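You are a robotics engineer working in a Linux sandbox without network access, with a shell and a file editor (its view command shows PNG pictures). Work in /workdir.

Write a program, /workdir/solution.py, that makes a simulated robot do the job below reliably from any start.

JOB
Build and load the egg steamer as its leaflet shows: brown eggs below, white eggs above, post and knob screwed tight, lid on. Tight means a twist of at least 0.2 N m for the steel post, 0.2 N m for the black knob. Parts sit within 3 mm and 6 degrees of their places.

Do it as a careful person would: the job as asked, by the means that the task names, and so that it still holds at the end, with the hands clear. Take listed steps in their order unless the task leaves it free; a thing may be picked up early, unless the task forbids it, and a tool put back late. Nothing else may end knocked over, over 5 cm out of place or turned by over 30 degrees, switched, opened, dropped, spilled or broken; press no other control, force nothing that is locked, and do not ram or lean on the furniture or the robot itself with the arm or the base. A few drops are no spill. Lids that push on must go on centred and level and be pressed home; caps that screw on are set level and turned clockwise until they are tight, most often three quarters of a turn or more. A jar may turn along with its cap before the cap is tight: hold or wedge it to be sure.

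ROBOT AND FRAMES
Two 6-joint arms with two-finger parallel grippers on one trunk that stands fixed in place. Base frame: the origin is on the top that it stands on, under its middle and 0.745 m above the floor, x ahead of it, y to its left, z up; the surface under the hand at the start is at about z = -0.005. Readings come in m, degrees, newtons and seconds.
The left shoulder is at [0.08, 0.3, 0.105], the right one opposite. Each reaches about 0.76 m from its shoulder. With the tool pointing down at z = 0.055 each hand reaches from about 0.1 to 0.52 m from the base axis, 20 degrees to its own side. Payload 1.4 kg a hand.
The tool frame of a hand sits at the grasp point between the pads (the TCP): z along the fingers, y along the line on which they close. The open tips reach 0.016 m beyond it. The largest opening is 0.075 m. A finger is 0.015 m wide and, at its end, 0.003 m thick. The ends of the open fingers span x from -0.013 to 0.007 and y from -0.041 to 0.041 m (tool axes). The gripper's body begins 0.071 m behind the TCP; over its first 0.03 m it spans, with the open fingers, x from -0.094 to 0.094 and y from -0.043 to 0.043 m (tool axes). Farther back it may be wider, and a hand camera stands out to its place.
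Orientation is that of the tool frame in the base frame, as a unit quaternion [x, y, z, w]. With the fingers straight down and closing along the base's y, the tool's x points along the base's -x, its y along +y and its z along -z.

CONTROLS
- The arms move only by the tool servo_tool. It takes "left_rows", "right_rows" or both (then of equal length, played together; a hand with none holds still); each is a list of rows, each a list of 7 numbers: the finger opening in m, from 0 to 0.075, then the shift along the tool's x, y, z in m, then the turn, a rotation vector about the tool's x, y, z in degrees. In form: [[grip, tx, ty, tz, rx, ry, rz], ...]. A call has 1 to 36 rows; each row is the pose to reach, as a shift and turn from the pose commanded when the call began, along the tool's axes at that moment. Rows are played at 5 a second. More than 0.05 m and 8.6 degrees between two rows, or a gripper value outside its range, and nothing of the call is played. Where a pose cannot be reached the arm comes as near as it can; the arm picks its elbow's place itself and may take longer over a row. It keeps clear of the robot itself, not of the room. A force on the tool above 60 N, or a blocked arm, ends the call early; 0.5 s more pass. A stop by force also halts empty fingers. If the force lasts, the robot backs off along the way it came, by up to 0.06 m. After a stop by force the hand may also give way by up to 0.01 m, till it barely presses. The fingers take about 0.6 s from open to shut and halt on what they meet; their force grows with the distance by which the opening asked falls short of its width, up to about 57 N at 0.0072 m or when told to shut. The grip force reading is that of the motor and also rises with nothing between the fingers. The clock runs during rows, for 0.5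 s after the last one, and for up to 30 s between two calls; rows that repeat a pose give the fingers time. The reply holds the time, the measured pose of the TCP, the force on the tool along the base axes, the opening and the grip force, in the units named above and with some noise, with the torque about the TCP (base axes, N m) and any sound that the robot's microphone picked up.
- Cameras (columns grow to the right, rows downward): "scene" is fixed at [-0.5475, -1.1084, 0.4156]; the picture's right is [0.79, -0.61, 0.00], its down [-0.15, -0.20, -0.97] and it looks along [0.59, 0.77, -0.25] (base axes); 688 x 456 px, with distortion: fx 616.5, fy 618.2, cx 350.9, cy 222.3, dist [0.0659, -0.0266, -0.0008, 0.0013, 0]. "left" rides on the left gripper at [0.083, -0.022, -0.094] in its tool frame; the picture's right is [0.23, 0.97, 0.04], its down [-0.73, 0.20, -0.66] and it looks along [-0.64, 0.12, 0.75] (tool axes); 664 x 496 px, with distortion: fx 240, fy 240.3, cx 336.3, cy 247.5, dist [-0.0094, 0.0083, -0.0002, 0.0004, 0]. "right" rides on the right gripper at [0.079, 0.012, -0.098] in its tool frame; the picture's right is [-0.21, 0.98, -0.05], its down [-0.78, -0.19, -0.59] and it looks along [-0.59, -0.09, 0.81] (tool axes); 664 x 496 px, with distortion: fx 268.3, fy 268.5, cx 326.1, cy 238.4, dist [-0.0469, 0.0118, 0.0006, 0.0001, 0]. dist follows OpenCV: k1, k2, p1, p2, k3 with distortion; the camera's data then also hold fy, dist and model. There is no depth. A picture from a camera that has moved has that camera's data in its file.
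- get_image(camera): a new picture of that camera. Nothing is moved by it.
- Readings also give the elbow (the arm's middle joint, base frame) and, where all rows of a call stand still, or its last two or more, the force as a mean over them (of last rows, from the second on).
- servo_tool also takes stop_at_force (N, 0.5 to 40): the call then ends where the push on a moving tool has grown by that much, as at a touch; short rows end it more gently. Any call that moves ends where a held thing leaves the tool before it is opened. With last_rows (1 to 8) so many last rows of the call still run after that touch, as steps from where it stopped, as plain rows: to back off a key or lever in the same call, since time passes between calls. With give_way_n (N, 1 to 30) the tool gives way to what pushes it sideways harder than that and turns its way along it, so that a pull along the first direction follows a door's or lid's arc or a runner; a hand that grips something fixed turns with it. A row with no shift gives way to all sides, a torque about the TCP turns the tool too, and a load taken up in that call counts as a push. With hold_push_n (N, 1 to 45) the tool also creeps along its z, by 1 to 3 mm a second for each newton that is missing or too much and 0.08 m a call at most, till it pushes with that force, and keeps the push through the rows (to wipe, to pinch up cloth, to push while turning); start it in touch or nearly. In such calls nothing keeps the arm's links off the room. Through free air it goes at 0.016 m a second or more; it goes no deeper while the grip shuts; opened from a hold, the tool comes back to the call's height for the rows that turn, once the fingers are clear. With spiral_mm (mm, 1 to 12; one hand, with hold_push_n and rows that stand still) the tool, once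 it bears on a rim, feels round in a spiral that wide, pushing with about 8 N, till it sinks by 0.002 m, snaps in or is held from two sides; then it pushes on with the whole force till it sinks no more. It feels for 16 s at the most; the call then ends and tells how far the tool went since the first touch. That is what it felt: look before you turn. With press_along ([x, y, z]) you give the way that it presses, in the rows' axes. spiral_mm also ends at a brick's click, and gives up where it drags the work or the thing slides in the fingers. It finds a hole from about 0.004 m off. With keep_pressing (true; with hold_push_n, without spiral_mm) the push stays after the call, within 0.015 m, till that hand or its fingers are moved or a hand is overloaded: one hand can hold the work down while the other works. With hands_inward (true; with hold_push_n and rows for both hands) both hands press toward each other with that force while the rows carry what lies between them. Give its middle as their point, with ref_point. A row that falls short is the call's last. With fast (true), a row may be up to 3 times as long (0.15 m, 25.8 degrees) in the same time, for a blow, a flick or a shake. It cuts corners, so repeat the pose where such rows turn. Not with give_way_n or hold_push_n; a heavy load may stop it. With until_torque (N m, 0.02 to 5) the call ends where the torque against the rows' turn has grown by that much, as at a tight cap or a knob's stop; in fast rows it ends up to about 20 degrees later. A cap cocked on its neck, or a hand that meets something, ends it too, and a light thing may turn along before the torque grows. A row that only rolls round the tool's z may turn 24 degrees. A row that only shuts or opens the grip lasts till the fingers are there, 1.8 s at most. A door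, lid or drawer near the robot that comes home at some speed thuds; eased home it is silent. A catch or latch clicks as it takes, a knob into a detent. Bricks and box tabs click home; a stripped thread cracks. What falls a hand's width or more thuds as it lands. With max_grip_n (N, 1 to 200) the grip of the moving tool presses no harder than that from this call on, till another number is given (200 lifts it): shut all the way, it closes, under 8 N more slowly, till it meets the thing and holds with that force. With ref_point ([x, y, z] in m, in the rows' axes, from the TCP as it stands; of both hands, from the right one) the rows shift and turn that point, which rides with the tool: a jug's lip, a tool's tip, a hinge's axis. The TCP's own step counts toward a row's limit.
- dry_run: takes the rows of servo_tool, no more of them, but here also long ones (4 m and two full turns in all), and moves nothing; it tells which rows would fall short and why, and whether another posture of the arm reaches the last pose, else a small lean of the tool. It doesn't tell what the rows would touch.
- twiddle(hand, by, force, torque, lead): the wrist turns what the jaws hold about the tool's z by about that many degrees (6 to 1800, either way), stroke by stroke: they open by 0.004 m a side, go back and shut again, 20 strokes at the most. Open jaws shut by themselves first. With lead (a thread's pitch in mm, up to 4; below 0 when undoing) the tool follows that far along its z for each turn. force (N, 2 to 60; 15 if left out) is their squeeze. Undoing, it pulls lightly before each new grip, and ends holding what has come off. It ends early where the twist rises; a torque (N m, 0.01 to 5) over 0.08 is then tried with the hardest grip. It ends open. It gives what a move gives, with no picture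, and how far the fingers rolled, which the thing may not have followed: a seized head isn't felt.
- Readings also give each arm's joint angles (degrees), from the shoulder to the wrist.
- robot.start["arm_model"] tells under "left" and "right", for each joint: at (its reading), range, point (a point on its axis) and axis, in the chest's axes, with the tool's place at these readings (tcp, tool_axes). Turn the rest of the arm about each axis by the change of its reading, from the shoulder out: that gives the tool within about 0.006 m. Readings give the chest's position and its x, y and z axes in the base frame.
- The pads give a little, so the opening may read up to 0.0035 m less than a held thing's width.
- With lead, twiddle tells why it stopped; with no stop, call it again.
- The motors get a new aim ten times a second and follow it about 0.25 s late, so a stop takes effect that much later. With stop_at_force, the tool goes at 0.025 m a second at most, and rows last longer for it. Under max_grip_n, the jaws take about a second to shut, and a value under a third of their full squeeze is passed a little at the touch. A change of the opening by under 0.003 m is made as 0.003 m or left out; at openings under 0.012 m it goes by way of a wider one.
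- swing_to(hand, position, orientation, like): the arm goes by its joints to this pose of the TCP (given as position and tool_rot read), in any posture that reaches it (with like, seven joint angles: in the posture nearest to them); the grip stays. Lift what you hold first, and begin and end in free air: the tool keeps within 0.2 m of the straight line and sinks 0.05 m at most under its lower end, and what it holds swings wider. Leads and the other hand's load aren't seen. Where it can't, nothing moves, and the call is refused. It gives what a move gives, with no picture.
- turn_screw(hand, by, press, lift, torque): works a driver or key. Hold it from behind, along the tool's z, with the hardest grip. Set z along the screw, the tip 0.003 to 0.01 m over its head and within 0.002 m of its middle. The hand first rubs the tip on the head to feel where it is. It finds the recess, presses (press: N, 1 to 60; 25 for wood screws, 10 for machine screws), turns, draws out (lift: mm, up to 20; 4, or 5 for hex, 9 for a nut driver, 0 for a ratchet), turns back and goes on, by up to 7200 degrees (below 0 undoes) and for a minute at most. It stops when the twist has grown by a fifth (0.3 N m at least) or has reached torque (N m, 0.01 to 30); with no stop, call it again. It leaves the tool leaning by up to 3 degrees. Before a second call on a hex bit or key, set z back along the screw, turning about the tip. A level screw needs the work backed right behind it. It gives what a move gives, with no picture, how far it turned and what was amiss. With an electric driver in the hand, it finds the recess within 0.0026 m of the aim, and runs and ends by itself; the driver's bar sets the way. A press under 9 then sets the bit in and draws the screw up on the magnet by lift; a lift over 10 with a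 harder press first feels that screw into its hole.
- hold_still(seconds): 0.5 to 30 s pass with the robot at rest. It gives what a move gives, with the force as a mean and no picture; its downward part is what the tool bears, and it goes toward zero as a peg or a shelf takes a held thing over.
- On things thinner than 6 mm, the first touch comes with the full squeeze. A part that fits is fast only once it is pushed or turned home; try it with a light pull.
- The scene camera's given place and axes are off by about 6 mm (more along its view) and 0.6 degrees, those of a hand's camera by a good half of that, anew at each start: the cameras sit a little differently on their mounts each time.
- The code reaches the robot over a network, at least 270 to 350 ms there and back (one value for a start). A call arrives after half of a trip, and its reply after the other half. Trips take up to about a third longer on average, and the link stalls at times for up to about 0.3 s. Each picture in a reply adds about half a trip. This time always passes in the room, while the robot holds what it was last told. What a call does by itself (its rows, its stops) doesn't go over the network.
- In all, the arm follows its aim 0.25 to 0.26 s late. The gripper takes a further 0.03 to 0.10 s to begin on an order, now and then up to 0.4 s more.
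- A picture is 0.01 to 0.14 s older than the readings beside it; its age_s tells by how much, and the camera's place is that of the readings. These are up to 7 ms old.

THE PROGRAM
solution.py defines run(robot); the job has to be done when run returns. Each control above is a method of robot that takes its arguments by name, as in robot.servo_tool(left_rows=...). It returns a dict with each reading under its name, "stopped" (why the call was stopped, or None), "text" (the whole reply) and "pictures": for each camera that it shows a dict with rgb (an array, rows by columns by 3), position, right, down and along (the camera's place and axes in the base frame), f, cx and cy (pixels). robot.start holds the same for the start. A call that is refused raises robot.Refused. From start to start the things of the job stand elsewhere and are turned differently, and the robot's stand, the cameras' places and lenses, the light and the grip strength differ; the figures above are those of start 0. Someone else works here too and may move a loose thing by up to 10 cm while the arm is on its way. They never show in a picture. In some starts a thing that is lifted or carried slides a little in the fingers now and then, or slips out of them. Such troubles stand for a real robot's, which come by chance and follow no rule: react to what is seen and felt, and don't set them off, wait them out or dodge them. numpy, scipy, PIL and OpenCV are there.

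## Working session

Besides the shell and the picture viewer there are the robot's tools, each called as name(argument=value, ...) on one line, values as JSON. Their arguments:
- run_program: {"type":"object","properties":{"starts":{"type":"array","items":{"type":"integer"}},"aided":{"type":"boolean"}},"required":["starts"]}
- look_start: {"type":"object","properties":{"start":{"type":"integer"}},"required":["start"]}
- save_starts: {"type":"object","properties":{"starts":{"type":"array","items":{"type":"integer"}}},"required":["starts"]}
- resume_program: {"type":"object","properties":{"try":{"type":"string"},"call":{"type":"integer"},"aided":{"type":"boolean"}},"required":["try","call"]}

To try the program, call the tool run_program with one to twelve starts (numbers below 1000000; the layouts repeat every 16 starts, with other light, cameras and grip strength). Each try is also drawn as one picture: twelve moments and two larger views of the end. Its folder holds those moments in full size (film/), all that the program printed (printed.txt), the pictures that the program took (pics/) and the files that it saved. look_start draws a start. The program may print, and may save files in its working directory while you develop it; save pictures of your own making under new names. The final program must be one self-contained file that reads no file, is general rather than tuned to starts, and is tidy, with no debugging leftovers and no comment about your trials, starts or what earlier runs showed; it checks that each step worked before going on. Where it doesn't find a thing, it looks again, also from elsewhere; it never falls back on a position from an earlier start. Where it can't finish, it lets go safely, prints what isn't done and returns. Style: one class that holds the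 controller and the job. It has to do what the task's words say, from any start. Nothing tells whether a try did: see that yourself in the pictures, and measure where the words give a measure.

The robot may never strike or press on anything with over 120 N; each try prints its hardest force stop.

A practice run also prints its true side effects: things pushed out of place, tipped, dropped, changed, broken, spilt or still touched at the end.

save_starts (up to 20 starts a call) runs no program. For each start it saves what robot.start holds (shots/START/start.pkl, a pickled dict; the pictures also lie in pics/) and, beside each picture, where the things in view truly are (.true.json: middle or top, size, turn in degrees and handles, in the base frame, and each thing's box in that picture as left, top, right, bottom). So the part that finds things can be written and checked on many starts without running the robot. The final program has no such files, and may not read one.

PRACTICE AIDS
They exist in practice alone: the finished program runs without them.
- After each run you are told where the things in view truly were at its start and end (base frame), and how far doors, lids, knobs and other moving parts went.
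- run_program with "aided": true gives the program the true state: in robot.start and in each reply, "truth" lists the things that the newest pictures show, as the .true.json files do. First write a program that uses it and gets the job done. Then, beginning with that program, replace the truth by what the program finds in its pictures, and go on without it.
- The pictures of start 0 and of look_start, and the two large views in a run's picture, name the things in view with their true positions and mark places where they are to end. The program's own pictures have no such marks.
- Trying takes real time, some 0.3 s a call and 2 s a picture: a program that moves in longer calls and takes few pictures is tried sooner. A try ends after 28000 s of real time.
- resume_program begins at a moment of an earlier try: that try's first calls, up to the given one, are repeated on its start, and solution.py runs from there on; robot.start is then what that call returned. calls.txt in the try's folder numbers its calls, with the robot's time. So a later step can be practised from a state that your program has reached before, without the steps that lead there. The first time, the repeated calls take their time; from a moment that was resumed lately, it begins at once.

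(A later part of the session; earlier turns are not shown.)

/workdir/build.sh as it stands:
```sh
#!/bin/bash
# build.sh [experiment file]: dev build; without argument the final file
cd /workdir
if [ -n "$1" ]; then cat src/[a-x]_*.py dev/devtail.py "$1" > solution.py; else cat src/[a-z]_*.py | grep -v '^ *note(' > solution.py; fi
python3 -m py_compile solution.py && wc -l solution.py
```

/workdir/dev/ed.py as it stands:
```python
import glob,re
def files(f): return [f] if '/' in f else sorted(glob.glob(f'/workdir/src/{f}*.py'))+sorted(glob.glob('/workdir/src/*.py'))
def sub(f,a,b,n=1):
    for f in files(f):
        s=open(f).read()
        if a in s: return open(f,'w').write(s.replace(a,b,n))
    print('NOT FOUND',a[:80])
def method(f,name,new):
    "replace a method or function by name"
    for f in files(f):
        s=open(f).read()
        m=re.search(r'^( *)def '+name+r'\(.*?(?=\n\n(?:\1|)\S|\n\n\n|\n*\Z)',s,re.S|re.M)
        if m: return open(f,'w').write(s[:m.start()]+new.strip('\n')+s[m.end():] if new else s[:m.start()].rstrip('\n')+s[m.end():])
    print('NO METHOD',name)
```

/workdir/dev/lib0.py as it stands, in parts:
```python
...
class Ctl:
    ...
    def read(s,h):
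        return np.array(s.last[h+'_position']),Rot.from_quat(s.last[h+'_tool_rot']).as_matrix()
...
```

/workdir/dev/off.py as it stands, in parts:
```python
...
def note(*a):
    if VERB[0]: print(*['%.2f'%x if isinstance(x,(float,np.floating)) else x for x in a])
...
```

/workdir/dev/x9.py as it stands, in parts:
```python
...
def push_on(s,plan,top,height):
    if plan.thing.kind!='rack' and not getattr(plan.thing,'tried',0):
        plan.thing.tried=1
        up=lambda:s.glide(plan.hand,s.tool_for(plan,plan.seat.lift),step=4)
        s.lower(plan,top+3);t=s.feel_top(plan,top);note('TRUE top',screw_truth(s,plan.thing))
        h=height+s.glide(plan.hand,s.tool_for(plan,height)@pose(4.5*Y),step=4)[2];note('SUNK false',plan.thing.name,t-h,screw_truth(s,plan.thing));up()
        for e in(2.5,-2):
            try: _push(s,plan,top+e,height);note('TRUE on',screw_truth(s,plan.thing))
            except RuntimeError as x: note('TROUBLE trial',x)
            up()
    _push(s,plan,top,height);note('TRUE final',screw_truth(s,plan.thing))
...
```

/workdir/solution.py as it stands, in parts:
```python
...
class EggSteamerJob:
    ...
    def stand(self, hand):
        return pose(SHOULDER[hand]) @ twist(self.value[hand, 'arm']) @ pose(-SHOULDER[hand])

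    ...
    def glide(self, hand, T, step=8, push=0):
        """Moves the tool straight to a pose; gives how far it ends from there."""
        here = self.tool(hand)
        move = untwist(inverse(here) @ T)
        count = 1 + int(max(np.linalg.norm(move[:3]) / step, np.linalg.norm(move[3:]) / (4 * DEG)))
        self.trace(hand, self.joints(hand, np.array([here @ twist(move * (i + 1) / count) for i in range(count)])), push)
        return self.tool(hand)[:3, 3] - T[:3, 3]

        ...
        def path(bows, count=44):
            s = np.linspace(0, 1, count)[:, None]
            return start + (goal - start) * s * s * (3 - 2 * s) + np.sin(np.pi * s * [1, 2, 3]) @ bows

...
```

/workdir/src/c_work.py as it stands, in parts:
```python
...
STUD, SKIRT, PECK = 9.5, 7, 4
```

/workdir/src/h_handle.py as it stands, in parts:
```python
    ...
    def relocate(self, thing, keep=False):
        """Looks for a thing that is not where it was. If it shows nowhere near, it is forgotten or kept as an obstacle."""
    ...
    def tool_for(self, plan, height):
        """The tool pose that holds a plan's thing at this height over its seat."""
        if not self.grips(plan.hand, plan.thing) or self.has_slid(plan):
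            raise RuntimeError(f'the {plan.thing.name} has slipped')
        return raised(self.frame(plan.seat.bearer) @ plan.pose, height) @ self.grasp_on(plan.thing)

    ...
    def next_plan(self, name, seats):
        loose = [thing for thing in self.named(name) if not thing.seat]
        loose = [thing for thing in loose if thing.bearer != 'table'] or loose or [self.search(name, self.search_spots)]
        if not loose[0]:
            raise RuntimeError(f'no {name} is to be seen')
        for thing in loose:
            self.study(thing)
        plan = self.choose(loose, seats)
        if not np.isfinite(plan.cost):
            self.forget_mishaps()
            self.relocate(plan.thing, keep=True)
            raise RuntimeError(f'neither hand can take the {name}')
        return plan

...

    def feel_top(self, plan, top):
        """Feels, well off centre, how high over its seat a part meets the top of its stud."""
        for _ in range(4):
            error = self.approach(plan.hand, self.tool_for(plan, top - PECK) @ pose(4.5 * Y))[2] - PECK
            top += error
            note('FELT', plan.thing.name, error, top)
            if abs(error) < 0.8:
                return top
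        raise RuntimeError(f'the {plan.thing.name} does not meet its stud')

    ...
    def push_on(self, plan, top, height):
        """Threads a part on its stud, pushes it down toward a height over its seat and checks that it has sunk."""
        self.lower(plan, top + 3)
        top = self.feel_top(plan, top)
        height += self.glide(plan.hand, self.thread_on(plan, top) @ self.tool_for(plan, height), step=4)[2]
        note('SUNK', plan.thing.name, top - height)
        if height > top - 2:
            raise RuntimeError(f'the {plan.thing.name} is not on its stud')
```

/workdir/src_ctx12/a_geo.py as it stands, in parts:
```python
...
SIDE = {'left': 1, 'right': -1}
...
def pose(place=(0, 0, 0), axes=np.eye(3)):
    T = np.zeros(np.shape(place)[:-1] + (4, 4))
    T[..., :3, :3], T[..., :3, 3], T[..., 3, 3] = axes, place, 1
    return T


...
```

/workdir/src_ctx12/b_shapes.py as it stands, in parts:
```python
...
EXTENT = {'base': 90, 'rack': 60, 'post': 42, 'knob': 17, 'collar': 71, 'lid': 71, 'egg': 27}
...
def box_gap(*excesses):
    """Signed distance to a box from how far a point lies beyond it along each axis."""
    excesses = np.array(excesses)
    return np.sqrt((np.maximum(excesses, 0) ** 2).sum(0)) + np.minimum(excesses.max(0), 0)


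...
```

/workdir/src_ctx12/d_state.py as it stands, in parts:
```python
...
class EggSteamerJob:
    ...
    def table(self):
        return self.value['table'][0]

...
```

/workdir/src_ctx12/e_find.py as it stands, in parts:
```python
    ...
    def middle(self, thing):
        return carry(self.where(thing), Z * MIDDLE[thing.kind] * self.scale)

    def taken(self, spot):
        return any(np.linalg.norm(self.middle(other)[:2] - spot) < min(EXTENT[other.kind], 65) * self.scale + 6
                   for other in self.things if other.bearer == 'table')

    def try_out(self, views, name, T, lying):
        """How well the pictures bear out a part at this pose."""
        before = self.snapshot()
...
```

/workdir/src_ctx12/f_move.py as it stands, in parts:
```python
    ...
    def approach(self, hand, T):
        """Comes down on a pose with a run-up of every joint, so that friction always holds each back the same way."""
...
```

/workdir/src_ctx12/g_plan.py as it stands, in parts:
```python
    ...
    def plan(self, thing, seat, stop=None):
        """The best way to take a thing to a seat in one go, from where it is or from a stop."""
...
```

```bash
cd /workdir; sed -n 1,125p src/g_plan.py
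```

```text
    # ------------------------------------------------------------ keeping clear

    def set_clutter(self, heights):
        """Notes how high unknown things may stand on the table, and works out the distance to them all round."""
        self.clutter, levels = heights, 3 + 6 * np.arange(52, dtype=np.float32)
        outside, inside = gaps = np.full((2, *heights[::2, ::2].shape, len(levels)), 999, np.float32)
        for height, (gap, filled) in itertools.product(levels, zip(gaps, (False, True))):
            layer = ((heights[::2, ::2] > height) == filled).astype(np.uint8)
            across = 6 * np.minimum(cv2.distanceTransform(layer, cv2.DIST_L2, cv2.DIST_MASK_PRECISE), 999)
            np.minimum(gap, np.hypot(across[..., None], levels - height), gap)
        self.clutter_gaps = outside - inside

    def clutter_gap(self, points):
        cells = (points - np.r_[TABLE_GRID[0, 0], self.table + 3]) / 6
        return ndimage.map_coordinates(self.clutter_gaps, np.moveaxis(cells, -1, 0), order=1, mode='nearest')

    def held(self, hand):
        return next((thing for thing in self.things if thing.bearer == hand), None)

    @staticmethod
    def bulky_load(thing):
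        return thing.bearer in list(SIDE) and EXTENT[thing.kind] > 50

    def body(self, hand, q, opening, load=None):
        """Centres and radii of balls that fill a hand, its load and its forearm, for each posture."""
        balls = gripper_balls(opening, self.mount[hand][:3, 3])
        if load:
            hull = carry(inverse(self.tool(hand)) @ self.where(load), HULLS[load.kind] * self.scale)
            balls = np.vstack([balls, np.c_[hull, np.ones(len(hull))]])
        _, elbow, first, second = np.moveaxis(arm_points(hand, q), 1, 0)
        motor = second - 45 * (about(Z, q[:, 0]) @ about(Y, q[:, 1:4].sum(1)))[:, :3, 0]
        arm = np.stack([motor] + [first + share * (elbow - first) for share in (0, 0.25, 0.5, 0.75, 1)], 1)
        return (np.concatenate([carry(self.tool(hand, q), balls[:, :3]), arm], 1),
                np.r_[balls[:, 3], 38, 38, 36, 36, 40, 50])

    def gap_to(self, things, points):
        gaps = np.full(points.shape[:-1], 99.)
        for thing in things:
            near = (np.abs(points - self.middle(thing)) < EXTENT[thing.kind] * self.scale + 55).all(-1)
            local = carry(inverse(self.where(thing)), points[near]) / self.scale
            gaps[near] = np.minimum(gaps[near], part_gap(thing.kind, local, filled=True) * self.scale)
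        return gaps

    def robot_gap(self, hand, q, points, waiting=True):
        """Distance to the mast, the arms' feet and pedestals, the upper arm, the other arm and the side of the work area."""
        other_q = parking(OTHER[hand], points[:, 0].mean(0)) if waiting else self.q[OTHER[hand]]
        other_tool = tool_at(OTHER[hand], other_q)
        chain = np.vstack([arm_points(OTHER[hand], other_q), carry(other_tool, np.array([[-25, 0, -40], [45, 0, -95]]))])
        rods = [(0 * Z, 20 * Z, 66), (0 * Z, 95 * Z, 40), (0 * Z, 500 * Z - 120 * X, 43), (620 * Z, 620 * Z - 150 * X, 90)]
        rods += [(top - 90 * Z, top, 54) for top in SHOULDER.values()]
        gaps = np.min([rod_gap(points, *rod) for rod in rods + list(zip(chain, chain[1:], (75, 90, 85, 85, 70)))], 0)
        shoulder, elbow = np.moveaxis(arm_points(hand, q)[:, None, :2], 2, 0)
        for end, radius in ((elbow, 42), (shoulder + Z, 56)):
            gaps[:, :-6] = np.minimum(gaps[:, :-6], rod_gap(points[:, :-6], shoulder, end, radius))
        x, y, z = np.moveaxis(points, -1, 0)
        feet = box_gap(np.abs(x - 62) - 38, np.abs(np.abs(y) - 300) - 111, z - 66) - 3
        fence = 130 + max([410] + [SIDE[hand] * self.middle(thing)[1] for thing in self.things])
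        return np.minimum(np.minimum(gaps, feet) - self.caution, fence - SIDE[hand] * y)

    def hindrance(self, hand, tool, opening):
        """The cost of how closely the robot's guard, which goes by the readings, hems in a tool pose. Dry runs tell it."""
        descent = over(tool, np.array([110, 85, 60, 30, 0]))
        wobbles = [T @ twist(way * size) for T in descent[:1:-1]
                   for size in np.diag([4, 4, 0, 3 * DEG, 3 * DEG, 3 * DEG])[[0, 1, 4, 5]] for way in (1, -1)]
        q = np.clip(self.joints(hand, np.concatenate([descent, wobbles])), JOINT_LOW, JOINT_HIGH)
        points, radii = self.body(hand, self.joints(hand, tool_at(hand, q[2:5])), opening)
        if (self.robot_gap(hand, q[2:5], points) - radii).min() > 10:
            return 0
        for known, cost in self.asked[hand]:
            if np.abs(known - q[4]).max() < DEG / 2:
                return cost
        self.make_way(hand, q[4])
        if abs(self.jaws[hand] - opening) > 1:
            self.set_jaws(hand, opening)
        aloft = np.r_[q[0, 0], parking(hand)[1:5], q[0, 5]]
        rows = self.rows(hand, [*np.linspace(self.aim[hand], aloft, 6)[1:], *np.linspace(aloft, q[0], 4)[1:], *q[1:]])
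        try:
            text = self.robot.dry_run(**{hand + '_rows': rows})['text']
        except self.robot.Refused:
            return 8
        short = np.isin(np.arange(9, 37), [int(row) for row in re.findall(r'\d+', text.split('(')[0])])
        note('ASKED', hand, tool[:3, 3], tool[:3, 2], bearing(tool[:3, 0]) / DEG, (self.robot_gap(hand, q[2:5], points) - radii).min(), ''.join('.x'[int(s)] for s in short), text[:250])
        self.asked[hand].append((q[4], np.inf if short[2:4].any() else 1.2 * short.sum()))
        return self.asked[hand][-1][1]

    def room(self, hand, q, floor):
        """How much room an open hand, its load and its arm have in each posture, also over a level floor."""
        points, radii = self.body(hand, q, 75, self.held(hand))
        others = [thing for thing in self.things if thing.bearer != hand]
        return (np.min([self.gap_to(others, points), self.clutter_gap(points), points[..., 2] - self.table - floor,
                        self.robot_gap(hand, q, points)], 0) - radii).min(1)

    def standoff(self, hand, tool, distance):
        """A posture up to this far back and up from a tool pose."""
        backs = pose(np.outer(np.linspace(distance, 0, 6), unit(Z - tool[:3, 2])))
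        q = np.clip(self.joints(hand, backs @ tool), JOINT_LOW, JOINT_HIGH)
        return q[np.argmax(np.minimum(self.room(hand, q, 0), 20) - np.arange(6))]

    def find_path(self, hand, goal):
        """A smooth path of the joints that keeps its distance from everything, or as much of it as its ends allow."""
        start, load = self.q[hand], self.held(hand)
        others = [thing for thing in self.things if thing is not load]

        def path(bows, count=44):
            s = np.linspace(0, 1, count)[:, None]
            return start + (goal - start) * s * s * (3 - 2 * s) + np.sin(np.pi * s * [1, 2, 3]) @ bows

        def rate(bows):
            q = path(bows)
            points, radii = self.body(hand, q, max(self.opening[hand], self.jaws[hand]), load)
            hard = np.min([self.gap_to(others, points), points[..., 2] - self.table,
                           self.robot_gap(hand, q, points, waiting=False)], 0)
            gaps = np.array([hard, self.clutter_gap(points), points[..., 2] - self.table - HEADROOM]) - radii
            ends = [gaps[:, [end]] - 2 + np.multiply.outer([0.25, 0.25, 0.5], np.linalg.norm(points - points[end], axis=2))
                    for end in (0, -1)]
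            wanted = np.minimum(np.min(ends, 0), 26)
            crowding = (np.maximum(wanted - gaps, 0).max(2) ** 2).sum(1) @ [1, 0.3, 0.1]
            safe = (gaps[0] > np.minimum(gaps[0, [0, -1]].min(0) - 2.5, 0.35 * wanted[0])).all()
            beyond = np.maximum(min(2, *leeway(q[[0, -1]])) - leeway(q), 0)
            length = np.linalg.norm(np.diff(points[:, [0, -5]], axis=0), axis=2).sum() + 60 * np.abs(np.diff(q, axis=0)).sum()
            return length + crowding + 30 * beyond.sum(), safe and beyond.max() < 1, crowding < 50

        lifts = [np.outer([1, skew, 0.25], [0, -lift, -lift * share, 0, 0, 0]) * DEG
                 for lift in (4, 9, 16, 28) for share in (0, 1) for skew in (-0.4, 0, 0.4)] + [np.zeros((3, 6))]
```

```bash
cd /workdir; PYTHONPATH=dev python3 - <<'EOF'
from ed import *
method('h','feel_top','''    def feel_top(self, plan, top):
        """Feels, well off centre to either side, how high over its seat a part meets the top of its stud."""
        felt = max(self.approach(plan.hand, self.tool_for(plan, top - PECK) @ pose(side * Y))[2] for side in (6, -6)) - PECK
        note('FELT', plan.thing.name, felt, top)
        if felt < -3:
            raise RuntimeError(f'the {plan.thing.name} does not meet its stud')
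        return top + felt
''')
sub('h','if height > top - 2:','if height > top - 1.6:')
sub('h','self.relocate(plan.thing, keep=True)','self.relocate(plan.thing, keep=not plan.thing.doubts)')
method('e','taken','''    def taken(self, spot):
        """Tells if a known thing or a foot of the robot stands on a spot of the table."""
        return foot_gap(np.r_[spot, 0]) < 0 or any(
            np.linalg.norm(self.middle(other)[:2] - spot) < min(EXTENT[other.kind], 65) * self.scale + 6
            for other in self.things if other.bearer == 'table')
''')
sub('g','''        x, y, z = np.moveaxis(points, -1, 0)
        feet = box_gap(np.abs(x - 62) - 38, np.abs(np.abs(y) - 300) - 111, z - 66) - 3
''','')
sub('g','return np.minimum(np.minimum(gaps, feet) - self.caution, fence - SIDE[hand] * y)','return np.minimum(np.minimum(gaps, foot_gap(points) - 3) - self.caution, fence - SIDE[hand] * points[..., 1])')
EOF
grep -n "def box_gap" -B2 -A22 src/*; grep -n "^RUN_UP" src/*; grep -n "def feel_top" -A10 src/h*; grep -n "FELT" runs/064*/notes.txt | cut -c1-140 | head -60
```

```text
src/b_shapes.py-136-
src/b_shapes.py-137-
src/b_shapes.py:138:def box_gap(*excesses):
src/b_shapes.py-139-    """Signed distance to a box from how far a point lies beyond it along each axis."""
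src/b_shapes.py-140-    excesses = np.array(excesses)
src/b_shapes.py-141-    return np.sqrt((np.maximum(excesses, 0) ** 2).sum(0)) + np.minimum(excesses.max(0), 0)
src/b_shapes.py-142-
src/b_shapes.py-143-
src/b_shapes.py-144-def rod_gap(points, a, b, radius):
src/b_shapes.py-145-    along = np.clip(((points - a) * (b - a)).sum(-1) / ((b - a) ** 2).sum(-1), 0, 1)
src/b_shapes.py-146-    return np.linalg.norm(points - a - along[..., None] * (b - a), axis=-1) - radius
src/b_shapes.py-147-
src/b_shapes.py-148-
src/b_shapes.py-149-def part_gap(kind, points, filled=False):
src/b_shapes.py-150-    """Signed distance to a part, in its own frame."""
src/b_shapes.py-151-    (x, y, z), r = points.T, level(points)
src/b_shapes.py-152-    if kind == 'egg':
src/b_shapes.py-153-        return np.hypot(r, np.maximum(np.abs(z) - 6, 0)) - 20.8
src/b_shapes.py-154-    pieces = SHAPES[kind]['solids'] + SHAPES[kind].get('glass', []) + SHAPES[kind].get('hollow', []) * filled
src/b_shapes.py-155-    inner, outer, low, high = np.array(pieces).T[:, :, None]
src/b_shapes.py-156-    gaps = box_gap(np.maximum(np.where(inner, inner, -99) - r, r - outer), np.maximum(low - z, z - high)).min(0)
src/b_shapes.py-157-    if kind == 'base':
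src/b_shapes.py-158-        return np.minimum(gaps, box_gap(np.abs(np.abs(x) - 78) - 12, np.abs(y) - 19, np.abs(z - 24) - 5))
src/b_shapes.py-159-    return gaps
src/b_shapes.py-160-
src/c_work.py:6:RUN_UP = np.array([1.1, -1.8, -1.5, 0, 0, 1.3]) * DEG
346:    def feel_top(self, plan, top):
347-        """Feels, well off centre to either side, how high over its seat a part meets the top of its stud."""
348-        felt = max(self.approach(plan.hand, self.tool_for(plan, top - PECK) @ pose(side * Y))[2] for side in (6, -6)) - PECK
349-        note('FELT', plan.thing.name, felt, top)
350-        if felt < -3:
351-            raise RuntimeError(f'the {plan.thing.name} does not meet its stud')
352-        return top + felt
353-
354-    def thread_on(self, plan, top, depth=PECK):
355-        """Pecks a part onto a stud or rim whose top it meets this high over its seat. Gives the shift at which it sinks in.
356-
runs/064_start499/notes.txt:129:61 FELT egg rack -0.26 23.88
runs/064_start499/notes.txt:280:114 FELT steel post -0.45 9.11
runs/064_start499/notes.txt:306:124 FELT steel post -3.68 8.38
runs/064_start499/notes.txt:308:125 FELT steel post 0.03 8.42
runs/064_start499/notes.txt:337:140 FELT steel post 1.00 8.56
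runs/064_start499/notes.txt:339:141 FELT steel post 0.10 8.65
runs/064_start499/notes.txt:367:153 FELT steel post -0.59 8.97
runs/064_start499/notes.txt:664:334 FELT egg rack 0.13 24.29
runs/064_start499/notes.txt:758:364 FELT black knob -0.26 9.31
runs/064_start499/notes.txt:786:372 FELT black knob -2.49 9.57
runs/064_start499/notes.txt:788:373 FELT black knob -0.20 9.37
runs/064_start499/notes.txt:821:385 FELT black knob 1.68 9.25
runs/064_start499/notes.txt:823:386 FELT black knob 0.10 9.35
runs/064_start499/notes.txt:853:395 FELT black knob 0.03 9.60
runs/064_start514/notes.txt:131:70 FELT egg rack 0.96 25.12
runs/064_start514/notes.txt:133:71 FELT egg rack 0.11 25.24
runs/064_start514/notes.txt:217:101 FELT steel post -0.55 9.02
runs/064_start514/notes.txt:240:109 FELT steel post -2.15 9.91
runs/064_start514/notes.txt:242:110 FELT steel post -0.63 9.29
runs/064_start514/notes.txt:290:142 FELT steel post 1.65 9.21
runs/064_start514/notes.txt:292:143 FELT steel post 0.08 9.30
runs/064_start514/notes.txt:334:167 FELT steel post -0.40 9.17
runs/064_start514/notes.txt:650:378 FELT egg rack 0.48 24.61
runs/064_start514/notes.txt:773:440 FELT black knob -0.27 9.28
runs/064_start514/notes.txt:798:450 FELT black knob -2.39 9.66
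runs/064_start514/notes.txt:800:451 FELT black knob -0.47 9.18
runs/064_start514/notes.txt:825:460 FELT black knob 1.97 9.52
runs/064_start514/notes.txt:827:461 FELT black knob 0.33 9.85
runs/064_start514/notes.txt:853:473 FELT black knob -0.14 9.41
runs/064_start519/notes.txt:108:64 FELT egg rack 0.20 25.22
runs/064_start519/notes.txt:186:91 FELT steel post 0.67 10.57
runs/064_start519/notes.txt:208:99 FELT steel post -1.90 10.51
runs/064_start519/notes.txt:210:100 FELT steel post -0.34 10.17
runs/064_start519/notes.txt:236:110 FELT steel post 2.17 10.07
runs/064_start519/notes.txt:238:111 FELT steel post 0.10 10.17
runs/064_start519/notes.txt:267:127 FELT steel post 0.82 10.73
runs/064_start519/notes.txt:269:128 FELT steel post 0.09 10.82
runs/064_start519/notes.txt:579:328 FELT egg rack 1.16 26.19
runs/064_start519/notes.txt:581:329 FELT egg rack 0.27 26.46
runs/064_start519/notes.txt:672:361 FELT black knob -0.17 9.73
runs/064_start519/notes.txt:700:372 FELT black knob -2.27 10.14
runs/064_start519/notes.txt:702:373 FELT black knob 0.15 10.29
runs/064_start519/notes.txt:731:384 FELT black knob 2.33 10.23
runs/064_start519/notes.txt:733:385 FELT black knob -0.01 10.22
runs/064_start519/notes.txt:761:395 FELT black knob 0.08 9.98
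runs/064_start521/notes.txt:129:64 FELT egg rack -0.11 26.52
runs/064_start521/notes.txt:220:99 FELT steel post -0.97 9.58
runs/064_start521/notes.txt:222:100 FELT steel post -0.20 9.39
runs/064_start521/notes.txt:244:107 FELT steel post -3.48 9.57
runs/064_start521/notes.txt:246:108 FELT steel post -0.26 9.30
runs/064_start521/notes.txt:268:116 FELT steel post 1.26 9.81
runs/064_start521/notes.txt:270:117 FELT steel post -0.04 9.77
runs/064_start521/notes.txt:300:130 FELT steel post -0.97 9.57
runs/064_start521/notes.txt:302:131 FELT steel post 0.78 10.36
runs/064_start521/notes.txt:659:380 FELT egg rack 0.90 27.54
runs/064_start521/notes.txt:661:381 FELT egg rack -0.03 27.52
runs/064_start521/notes.txt:763:414 FELT black knob -0.11 10.44
runs/064_start521/notes.txt:786:422 FELT black knob -2.39 10.66
runs/064_start521/notes.txt:788:423 FELT black knob -0.14 10.51
runs/064_start521/notes.txt:814:431 FELT black knob 1.53 10.08
```

```bash
cd /workdir; PYTHONPATH=dev python3 - <<'EOF'
from ed import *
method('h','feel_top','''    def feel_top(self, plan, top):
        """Feels, well off centre to either side, how high over its seat a part meets the top of its stud."""
        errors = []
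        for aside in pose(np.outer([6, -6], Y)):
            errors.append(self.approach(plan.hand, self.tool_for(plan, top - PECK) @ aside)[2] - PECK)
            self.glide(plan.hand, self.tool_for(plan, top + 5) @ aside)
        note('FELT', plan.thing.name, np.array(errors), top)
        if max(errors) < -3:
            raise RuntimeError(f'the {plan.thing.name} does not meet its stud')
        return top + max(errors)
''')
import re
p='src/b_shapes.py'
s=open(p).read()
s=s.replace('''def part_gap(kind, points, filled=False):''','''def foot_gap(points):
    """Signed distance to the blocks on which the arms stand."""
    x, y, z = np.moveaxis(points, -1, 0)
    return box_gap(np.abs(x - 62) - 38, np.abs(np.abs(y) - 300) - 111, z - 66)


def part_gap(kind, points, filled=False):''',1)
open(p,'w').write(s)
EOF
./build.sh; awk 'length>130' solution.py; python3 - <<'EOF'
import sys; sys.path.insert(0,'/workdir')
import solution as s, numpy as np
print(s.foot_gap(np.r_[np.array([95,329.]),0]), s.foot_gap(np.r_[np.array([125,329.]),0]), s.foot_gap(np.zeros((3,4,3))).shape)
print(s.pose(np.outer([6,-6], s.Y)))
EOF
diff dev/final_v3.py solution.py; cp solution.py dev/final_v4.py
```

```text
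2191 solution.py
-5.0 25.0 (3, 4)
[[[ 1.  0.  0.  0.]
  [ 0.  1.  0.  6.]
  [ 0.  0.  1.  0.]
  [ 0.  0.  0.  1.]]

 [[ 1.  0.  0. -0.]
  [ 0.  1.  0. -6.]
  [ 0.  0.  1. -0.]
  [ 0.  0.  0.  1.]]]
278a279,284
> def foot_gap(points):
>     """Signed distance to the blocks on which the arms stand."""
>     x, y, z = np.moveaxis(points, -1, 0)
>     return box_gap(np.abs(x - 62) - 38, np.abs(np.abs(y) - 300) - 111, z - 66)
> 
> 
628c634
< STUD, SKIRT = 9.5, 7
---
> STUD, SKIRT, PECK = 9.5, 7, 4
1019,1020c1025,1028
<         return any(np.linalg.norm(self.middle(other)[:2] - spot) < min(EXTENT[other.kind], 65) * self.scale + 6
<                    for other in self.things if other.bearer == 'table')
---
>         """Tells if a known thing or a foot of the robot stands on a spot of the table."""
>         return foot_gap(np.r_[spot, 0]) < 0 or any(
>             np.linalg.norm(self.middle(other)[:2] - spot) < min(EXTENT[other.kind], 65) * self.scale + 6
>             for other in self.things if other.bearer == 'table')
1327,1328d1334
<         x, y, z = np.moveaxis(points, -1, 0)
<         feet = box_gap(np.abs(x - 62) - 38, np.abs(np.abs(y) - 300) - 111, z - 66) - 3
1330c1336
<         return np.minimum(np.minimum(gaps, feet) - self.caution, fence - SIDE[hand] * y)
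---
>         return np.minimum(np.minimum(gaps, foot_gap(points) - 3) - self.caution, fence - SIDE[hand] * points[..., 1])
1900c1906
<             self.relocate(plan.thing, keep=True)
---
>             self.relocate(plan.thing, keep=not plan.thing.doubts)
1923c1929,1939
<     def thread_on(self, plan, top, depth=4):
---
>     def feel_top(self, plan, top):
>         """Feels, well off centre to either side, how high over its seat a part meets the top of its stud."""
>         errors = []
>         for aside in pose(np.outer([6, -6], Y)):
>             errors.append(self.approach(plan.hand, self.tool_for(plan, top - PECK) @ aside)[2] - PECK)
>             self.glide(plan.hand, self.tool_for(plan, top + 5) @ aside)
>         if max(errors) < -3:
>             raise RuntimeError(f'the {plan.thing.name} does not meet its stud')
>         return top + max(errors)
> 
>     def thread_on(self, plan, top, depth=PECK):
1926,1928c1942
<         The pecks spiral out, farthest along the camera's line of sight, of which the pictures tell least. Now and then
<         it looks whether the part has slid in the fingers."""
<         self.lower(plan, top + 3)
---
>         The pecks spiral out, farthest along the camera's line of sight, of which the pictures tell least."""
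1930,1932c1944,1946
<         lead, heights = np.zeros(3), []
<         for peck in range(14 if plan.thing.hold.weight > HEAVY else 36):
<             if peck % 8 == 3:
---
>         lead, heights, heavy = np.zeros(3), [], plan.thing.hold.weight > HEAVY
>         for peck in range(14 if heavy else 36):
>             if heavy and peck % 8 == 3:
1944a1959,1966
>     def push_on(self, plan, top, height):
>         """Threads a part on its stud, pushes it down toward a height over its seat and checks that it has sunk."""
>         self.lower(plan, top + 3)
>         top = self.feel_top(plan, top)
>         height += self.glide(plan.hand, self.thread_on(plan, top) @ self.tool_for(plan, height), step=4)[2]
>         if height > top - 1.6:
>             raise RuntimeError(f'the {plan.thing.name} is not on its stud')
> 
1973,1974c1995
<         shift = self.thread_on(plan, (STUD + 14.5) * self.scale)
<         self.glide(plan.hand, shift @ self.tool_for(plan, -2), step=5)
---
>         self.push_on(plan, (STUD + 14.5) * self.scale, -2)
1981,1982c2002
<         shift = self.thread_on(plan, STUD * self.scale)
<         self.glide(plan.hand, shift @ self.tool_for(plan, 1), step=3)
---
>         self.push_on(plan, STUD * self.scale, 1)
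2095a2116
>         self.lower(plan, SKIRT * self.scale + 3)
```

```bash
cd /workdir; cmp solution.py dev/final_v4.py && echo same; grep -c "note(" solution.py
```

```text
same
0
```

run_program(starts=[619,620])

```text
start 619: the program ran to its end; ended at 1563 s after 660 calls; force stops 0; side effects: none; picture: runs/065_start619/film.png
truly, at the start (base frame, m): steamer base middle [0.318, 0.22, 0.025], turned -85.0 degrees; egg rack middle [0.288, -0.009, 0.001], turned -99.0 degrees; glass collar middle [0.451, -0.007, 0.035], turned 101.0 degrees; egg rack middle [0.546, 0.528, 0.001], turned -131.0 degrees; glass lid middle [0.483, 0.184, 0.036], turned -122.0 degrees; brown egg middle [0.15, 0.244, 0.023], turned 24.0 degrees; brown egg middle [0.157, 0.62, 0.023], turned 35.0 degrees; brown egg middle [0.379, 0.646, 0.023], turned 103.0 degrees; white egg middle [0.105, 0.468, 0.023], turned 48.0 degrees; white egg middle [0.198, 0.339, 0.023], turned 95.0 degrees; white egg middle [0.5, 0.388, 0.023], turned 118.0 degrees; steel post middle [0.103, 0.021, 0.003], turned -95.0 degrees; black knob middle [0.277, -0.148, 0.007], turned 145.0 degrees; purple topping pot middle [0.326, -0.226, 0.018], turned 44.0 degrees; bamboo turntable middle [0.483, -0.333, 0.008], turned -125.0 degrees; red topping pot middle [0.259, -0.279, 0.018], turned 65.0 degrees
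truly, at the end (base frame, m): steamer base middle [0.32, 0.22, 0.025], turned -85.0 degrees; egg rack middle [0.32, 0.22, 0.038], turned -87.0 degrees; glass collar middle [0.319, 0.221, 0.07], turned 114.0 degrees; egg rack middle [0.32, 0.22, 0.112], turned 147.0 degrees; glass lid middle [0.32, 0.221, 0.148], turned -160.0 degrees; brown egg middle [0.338, 0.256, 0.051], turned 102.0 degrees; brown egg middle [0.342, 0.186, 0.051], turned -87.0 degrees; white egg middle [0.28, 0.222, 0.125], turned -83.0 degrees; white egg middle [0.342, 0.254, 0.125], turned 73.0 degrees; white egg middle [0.338, 0.184, 0.125], turned 81.0 degrees; black knob middle [0.32, 0.22, 0.134], turned -79.0 degrees; green topping pot middle [0.192, -0.403, 0.018], turned 36.0 degrees; blue topping pot middle [0.25, -0.358, 0.018], turned 70.0 degrees; egg holder middle [0.32, 0.491, 0.002], turned -93.0 degrees; red topping pot middle [0.259, -0.279, 0.018], turned 65.0 degrees; carousel base middle [0.298, -0.577, 0.026], turned -151.0 degrees
The steamer is built and loaded.

start 620: the program ran to its end; ended at 2259 s after 906 calls; force stops 0; side effects: none; picture: runs/065_start620/film.png
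truly, at the start (base frame, m): steamer base middle [0.196, -0.355, 0.026], turned -108.0 degrees; egg rack middle [0.09, -0.556, 0.005], turned -178.0 degrees; glass collar middle [0.347, -0.504, 0.035], turned -180.0 degrees; egg rack middle [0.437, -0.03, 0.005], turned -16.0 degrees; glass lid middle [0.381, -0.225, 0.036], turned 8.0 degrees; brown egg middle [0.407, 0.121, 0.024], turned -22.0 degrees; brown egg middle [0.024, -0.12, 0.024], turned -112.0 degrees; brown egg middle [0.147, -0.099, 0.024], turned -179.0 degrees; white egg middle [0.099, 0.02, 0.024], turned 22.0 degrees; white egg middle [0.194, 0.226, 0.024], turned 116.0 degrees; white egg middle [0.202, -0.217, 0.024], turned -21.0 degrees; steel post middle [0.232, -0.521, 0.007], turned -107.0 degrees; black knob middle [0.196, -0.606, 0.01], turned -40.0 degrees; egg steamer leaflet middle [0.609, -0.298, 0.134], turned -96.0 degrees; egg holder middle [0.266, 0.029, 0.005], turned -95.0 degrees
truly, at the end (base frame, m): steamer base middle [0.196, -0.355, 0.026], turned -108.0 degrees; egg rack middle [0.196, -0.354, 0.037], turned -169.0 degrees; glass collar middle [0.196, -0.355, 0.066], turned -159.0 degrees; egg rack middle [0.196, -0.354, 0.103], turned -58.0 degrees; glass lid middle [0.195, -0.355, 0.135], turned 0.0 degrees; brown egg middle [0.189, -0.319, 0.049], turned 120.0 degrees; brown egg middle [0.169, -0.378, 0.049], turned 125.0 degrees; brown egg middle [0.23, -0.366, 0.049], turned 78.0 degrees; white egg middle [0.227, -0.371, 0.115], turned 172.0 degrees; white egg middle [0.165, -0.374, 0.115], turned 63.0 degrees; white egg middle [0.194, -0.319, 0.115], turned -7.0 degrees; steel post middle [0.196, -0.355, 0.082], turned -150.0 degrees; black knob middle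 [0.196, -0.355, 0.123], turned 153.0 degrees; yellow topping pot middle [0.103, -0.704, 0.022], turned 41.0 degrees; purple topping pot middle [0.222, -0.709, 0.022], turned 31.0 degrees; red topping pot middle [0.086, -0.771, 0.022], turned 51.0 degrees
The steamer is built and loaded.
```

View /workdir/runs/065_start619/film.png

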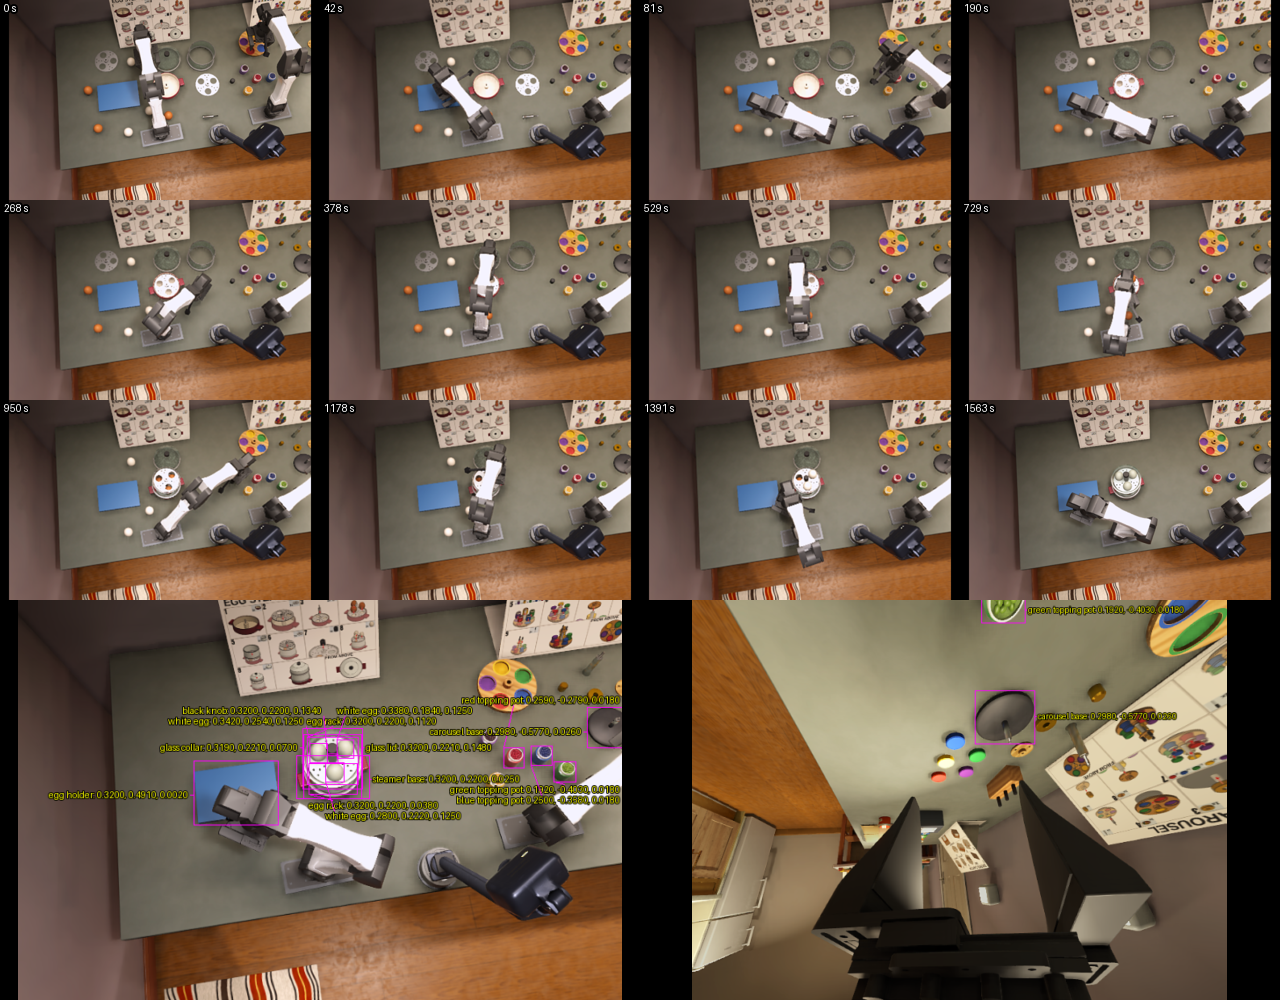

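```bash
cd /workdir; ls runs/065_start619 runs/065_start619/film; cat runs/065_start6*/printed.txt; tail -3 runs/065_start619/calls.txt | cut -c1-200; tail -3 runs/065_start620/calls.txt | cut -c1-200; cat dev/fin.py; grep -n "def true_of" -A22 dev/devtail.py; grep -n "def screw_truth" -A14 dev/devtail.py; cat dev/x4.py
```

```text
runs/065_start619:
calls.txt
film
film.png
pics
printed.txt
solution.py

runs/065_start619/film:
00_0s.png
01_42s.png
02_81s.png
03_190s.png
04_268s.png
05_378s.png
06_529s.png
07_729s.png
08_950s.png
09_1178s.png
10_1391s.png
11_1563s.png
The steamer is built and loaded.
The steamer is built and loaded.
658 1556.2 s servo_tool
659 1558.4 s servo_tool
660 1563.3 s servo_tool
904 2253.1 s servo_tool
905 2255.4 s servo_tool
906 2258.7 s servo_tool
import pickle,glob,sys,numpy as np
from types import SimpleNamespace
exec(open('off.py').read())
for run in sys.argv[1:]:
    C=calls(run);out={}
    for c in C[::-1]:
        T=pickle.load(open(f'/workdir/runs/{run}/st/%03d.pkl'%c,'rb'))[3] or []
        for n,k in (('brown egg',3),('white egg',3),('egg rack',2),('glass collar',1),('glass lid',1)):
            o=[o['tilt'] for o in T if o['name']==n]
            if len(o)==k and n not in out: out[n]=(c,o)
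        if len(out)==5: break
    print(run,C[-1],out)
29:def true_of(job,t):
30-    c=[o for o in TRUTH.get('t',[]) if o['name']==t.name]
31-    if not c: return None
32-    o=min(c,key=lambda o:np.linalg.norm(np.multiply(o['centre'],1000)-job.middle(t)))
33-    return [round(x*1000,1) for x in o['centre']],o['tilt'],o['yaw'],[round(x*1000,1) for x in o['foot_top_z']]
34-def screw_truth(job,t):
35-    a,b=true_of(job,t),true_of(job,job.base)
36-    return a and b and ('rel',(a[2]-b[2])%360,'z',a[3][0],'base',b[0][:2],b[2])
37-def tell(job,*ts):
38-    for t in ts: note('  est',t.name,job.middle(t),'z0 %.1f tilt %.1f'%(job.where(t)[2,3],tilt(job.where(t))/DEG),'true',true_of(job,t))
39-def save(job,tag):
40-    d={k:v for k,v in job.__dict__.items() if k not in('robot','clutter_gaps','reading','latest','first_views')};d['first_views']={h:SimpleNamespace(**{k:x for k,x in v.__dict__.items() if k in('camera','focus','centre','lens','free')}) for h,v in job.first_views.items()};d['calls']=CALLS[0]
41-    pickle.dump(d,open(f'job_{tag}.pkl','wb'));note('SAVED',tag)
42-def load(robot,path):
43-    job=EggSteamerJob.__new__(EggSteamerJob);job.__dict__=pickle.load(open(path,'rb'));job.robot=robot;job.__dict__.setdefault('casts',{h:np.ones(3) for h in SIDE});job.set_clutter(job.clutter);job.take_reading(robot.start);CALLS[0]=job.calls
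44-    return job
45-def overlay(job,v,k=2,gamma=.8):
46-    im=cv2.resize((255*(np.asarray(v.picture['rgb'])/255)**gamma).astype(np.uint8),None,fx=k,fy=k,interpolation=cv2.INTER_CUBIC)
47-    for t in job.things:
48-        M=inverse(job.camera(v))@job.where(t);L=job.visible_lines(v,t)(M,job.scale)
49-        for p in project(v,carry(M,L[:,:3]*job.scale)): cv2.circle(im,tuple((((p+.5)*k-.5)*16).astype(int)),18,(0,255,0),-1,cv2.LINE_AA,4)
50-    return im if v.camera=='scene' else np.ascontiguousarray(im[::-1,::-1])
51-_view,_look=EggSteamerJob.view,EggSteamerJob.look
34:def screw_truth(job,t):
35-    a,b=true_of(job,t),true_of(job,job.base)
36-    return a and b and ('rel',(a[2]-b[2])%360,'z',a[3][0],'base',b[0][:2],b[2])
37-def tell(job,*ts):
38-    for t in ts: note('  est',t.name,job.middle(t),'z0 %.1f tilt %.1f'%(job.where(t)[2,3],tilt(job.where(t))/DEG),'true',true_of(job,t))
39-def save(job,tag):
40-    d={k:v for k,v in job.__dict__.items() if k not in('robot','clutter_gaps','reading','latest','first_views')};d['first_views']={h:SimpleNamespace(**{k:x for k,x in v.__dict__.items() if k in('camera','focus','centre','lens','free')}) for h,v in job.first_views.items()};d['calls']=CALLS[0]
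41-    pickle.dump(d,open(f'job_{tag}.pkl','wb'));note('SAVED',tag)
42-def load(robot,path):
43-    job=EggSteamerJob.__new__(EggSteamerJob);job.__dict__=pickle.load(open(path,'rb'));job.robot=robot;job.__dict__.setdefault('casts',{h:np.ones(3) for h in SIDE});job.set_clutter(job.clutter);job.take_reading(robot.start);CALLS[0]=job.calls
44-    return job
45-def overlay(job,v,k=2,gamma=.8):
46-    im=cv2.resize((255*(np.asarray(v.picture['rgb'])/255)**gamma).astype(np.uint8),None,fx=k,fy=k,interpolation=cv2.INTER_CUBIC)
47-    for t in job.things:
48-        M=inverse(job.camera(v))@job.where(t);L=job.visible_lines(v,t)(M,job.scale)
def experiment(robot):
    import glob
    if robot.start['time_s']>1:
        c=[f for f in glob.glob('/workdir/runs/*/job_*_t%.1f.pkl'%robot.start['time_s'])]
        job=load(robot,sorted(c)[-1])
    else:
        job=EggSteamerJob(robot);job.done=0
    def keep():
        job.command('hold_still',seconds=.5)
        save(job,'%02d_c%d_t%.1f'%(job.done,CALLS[0],job.reading['time_s']))
    for name,f,*a in job.steps()[job.done:]:
        note('STEP',name,job.reading['time_s'],time.strftime('%X'),'MB',__import__('resource').getrusage(0).ru_maxrss//1024,'cpu',time.process_time())
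        if not job.attempt(f,*a): print('FAILED',name);break
        job.done+=1;keep()
    job.attempt(job.stand_clear)
```

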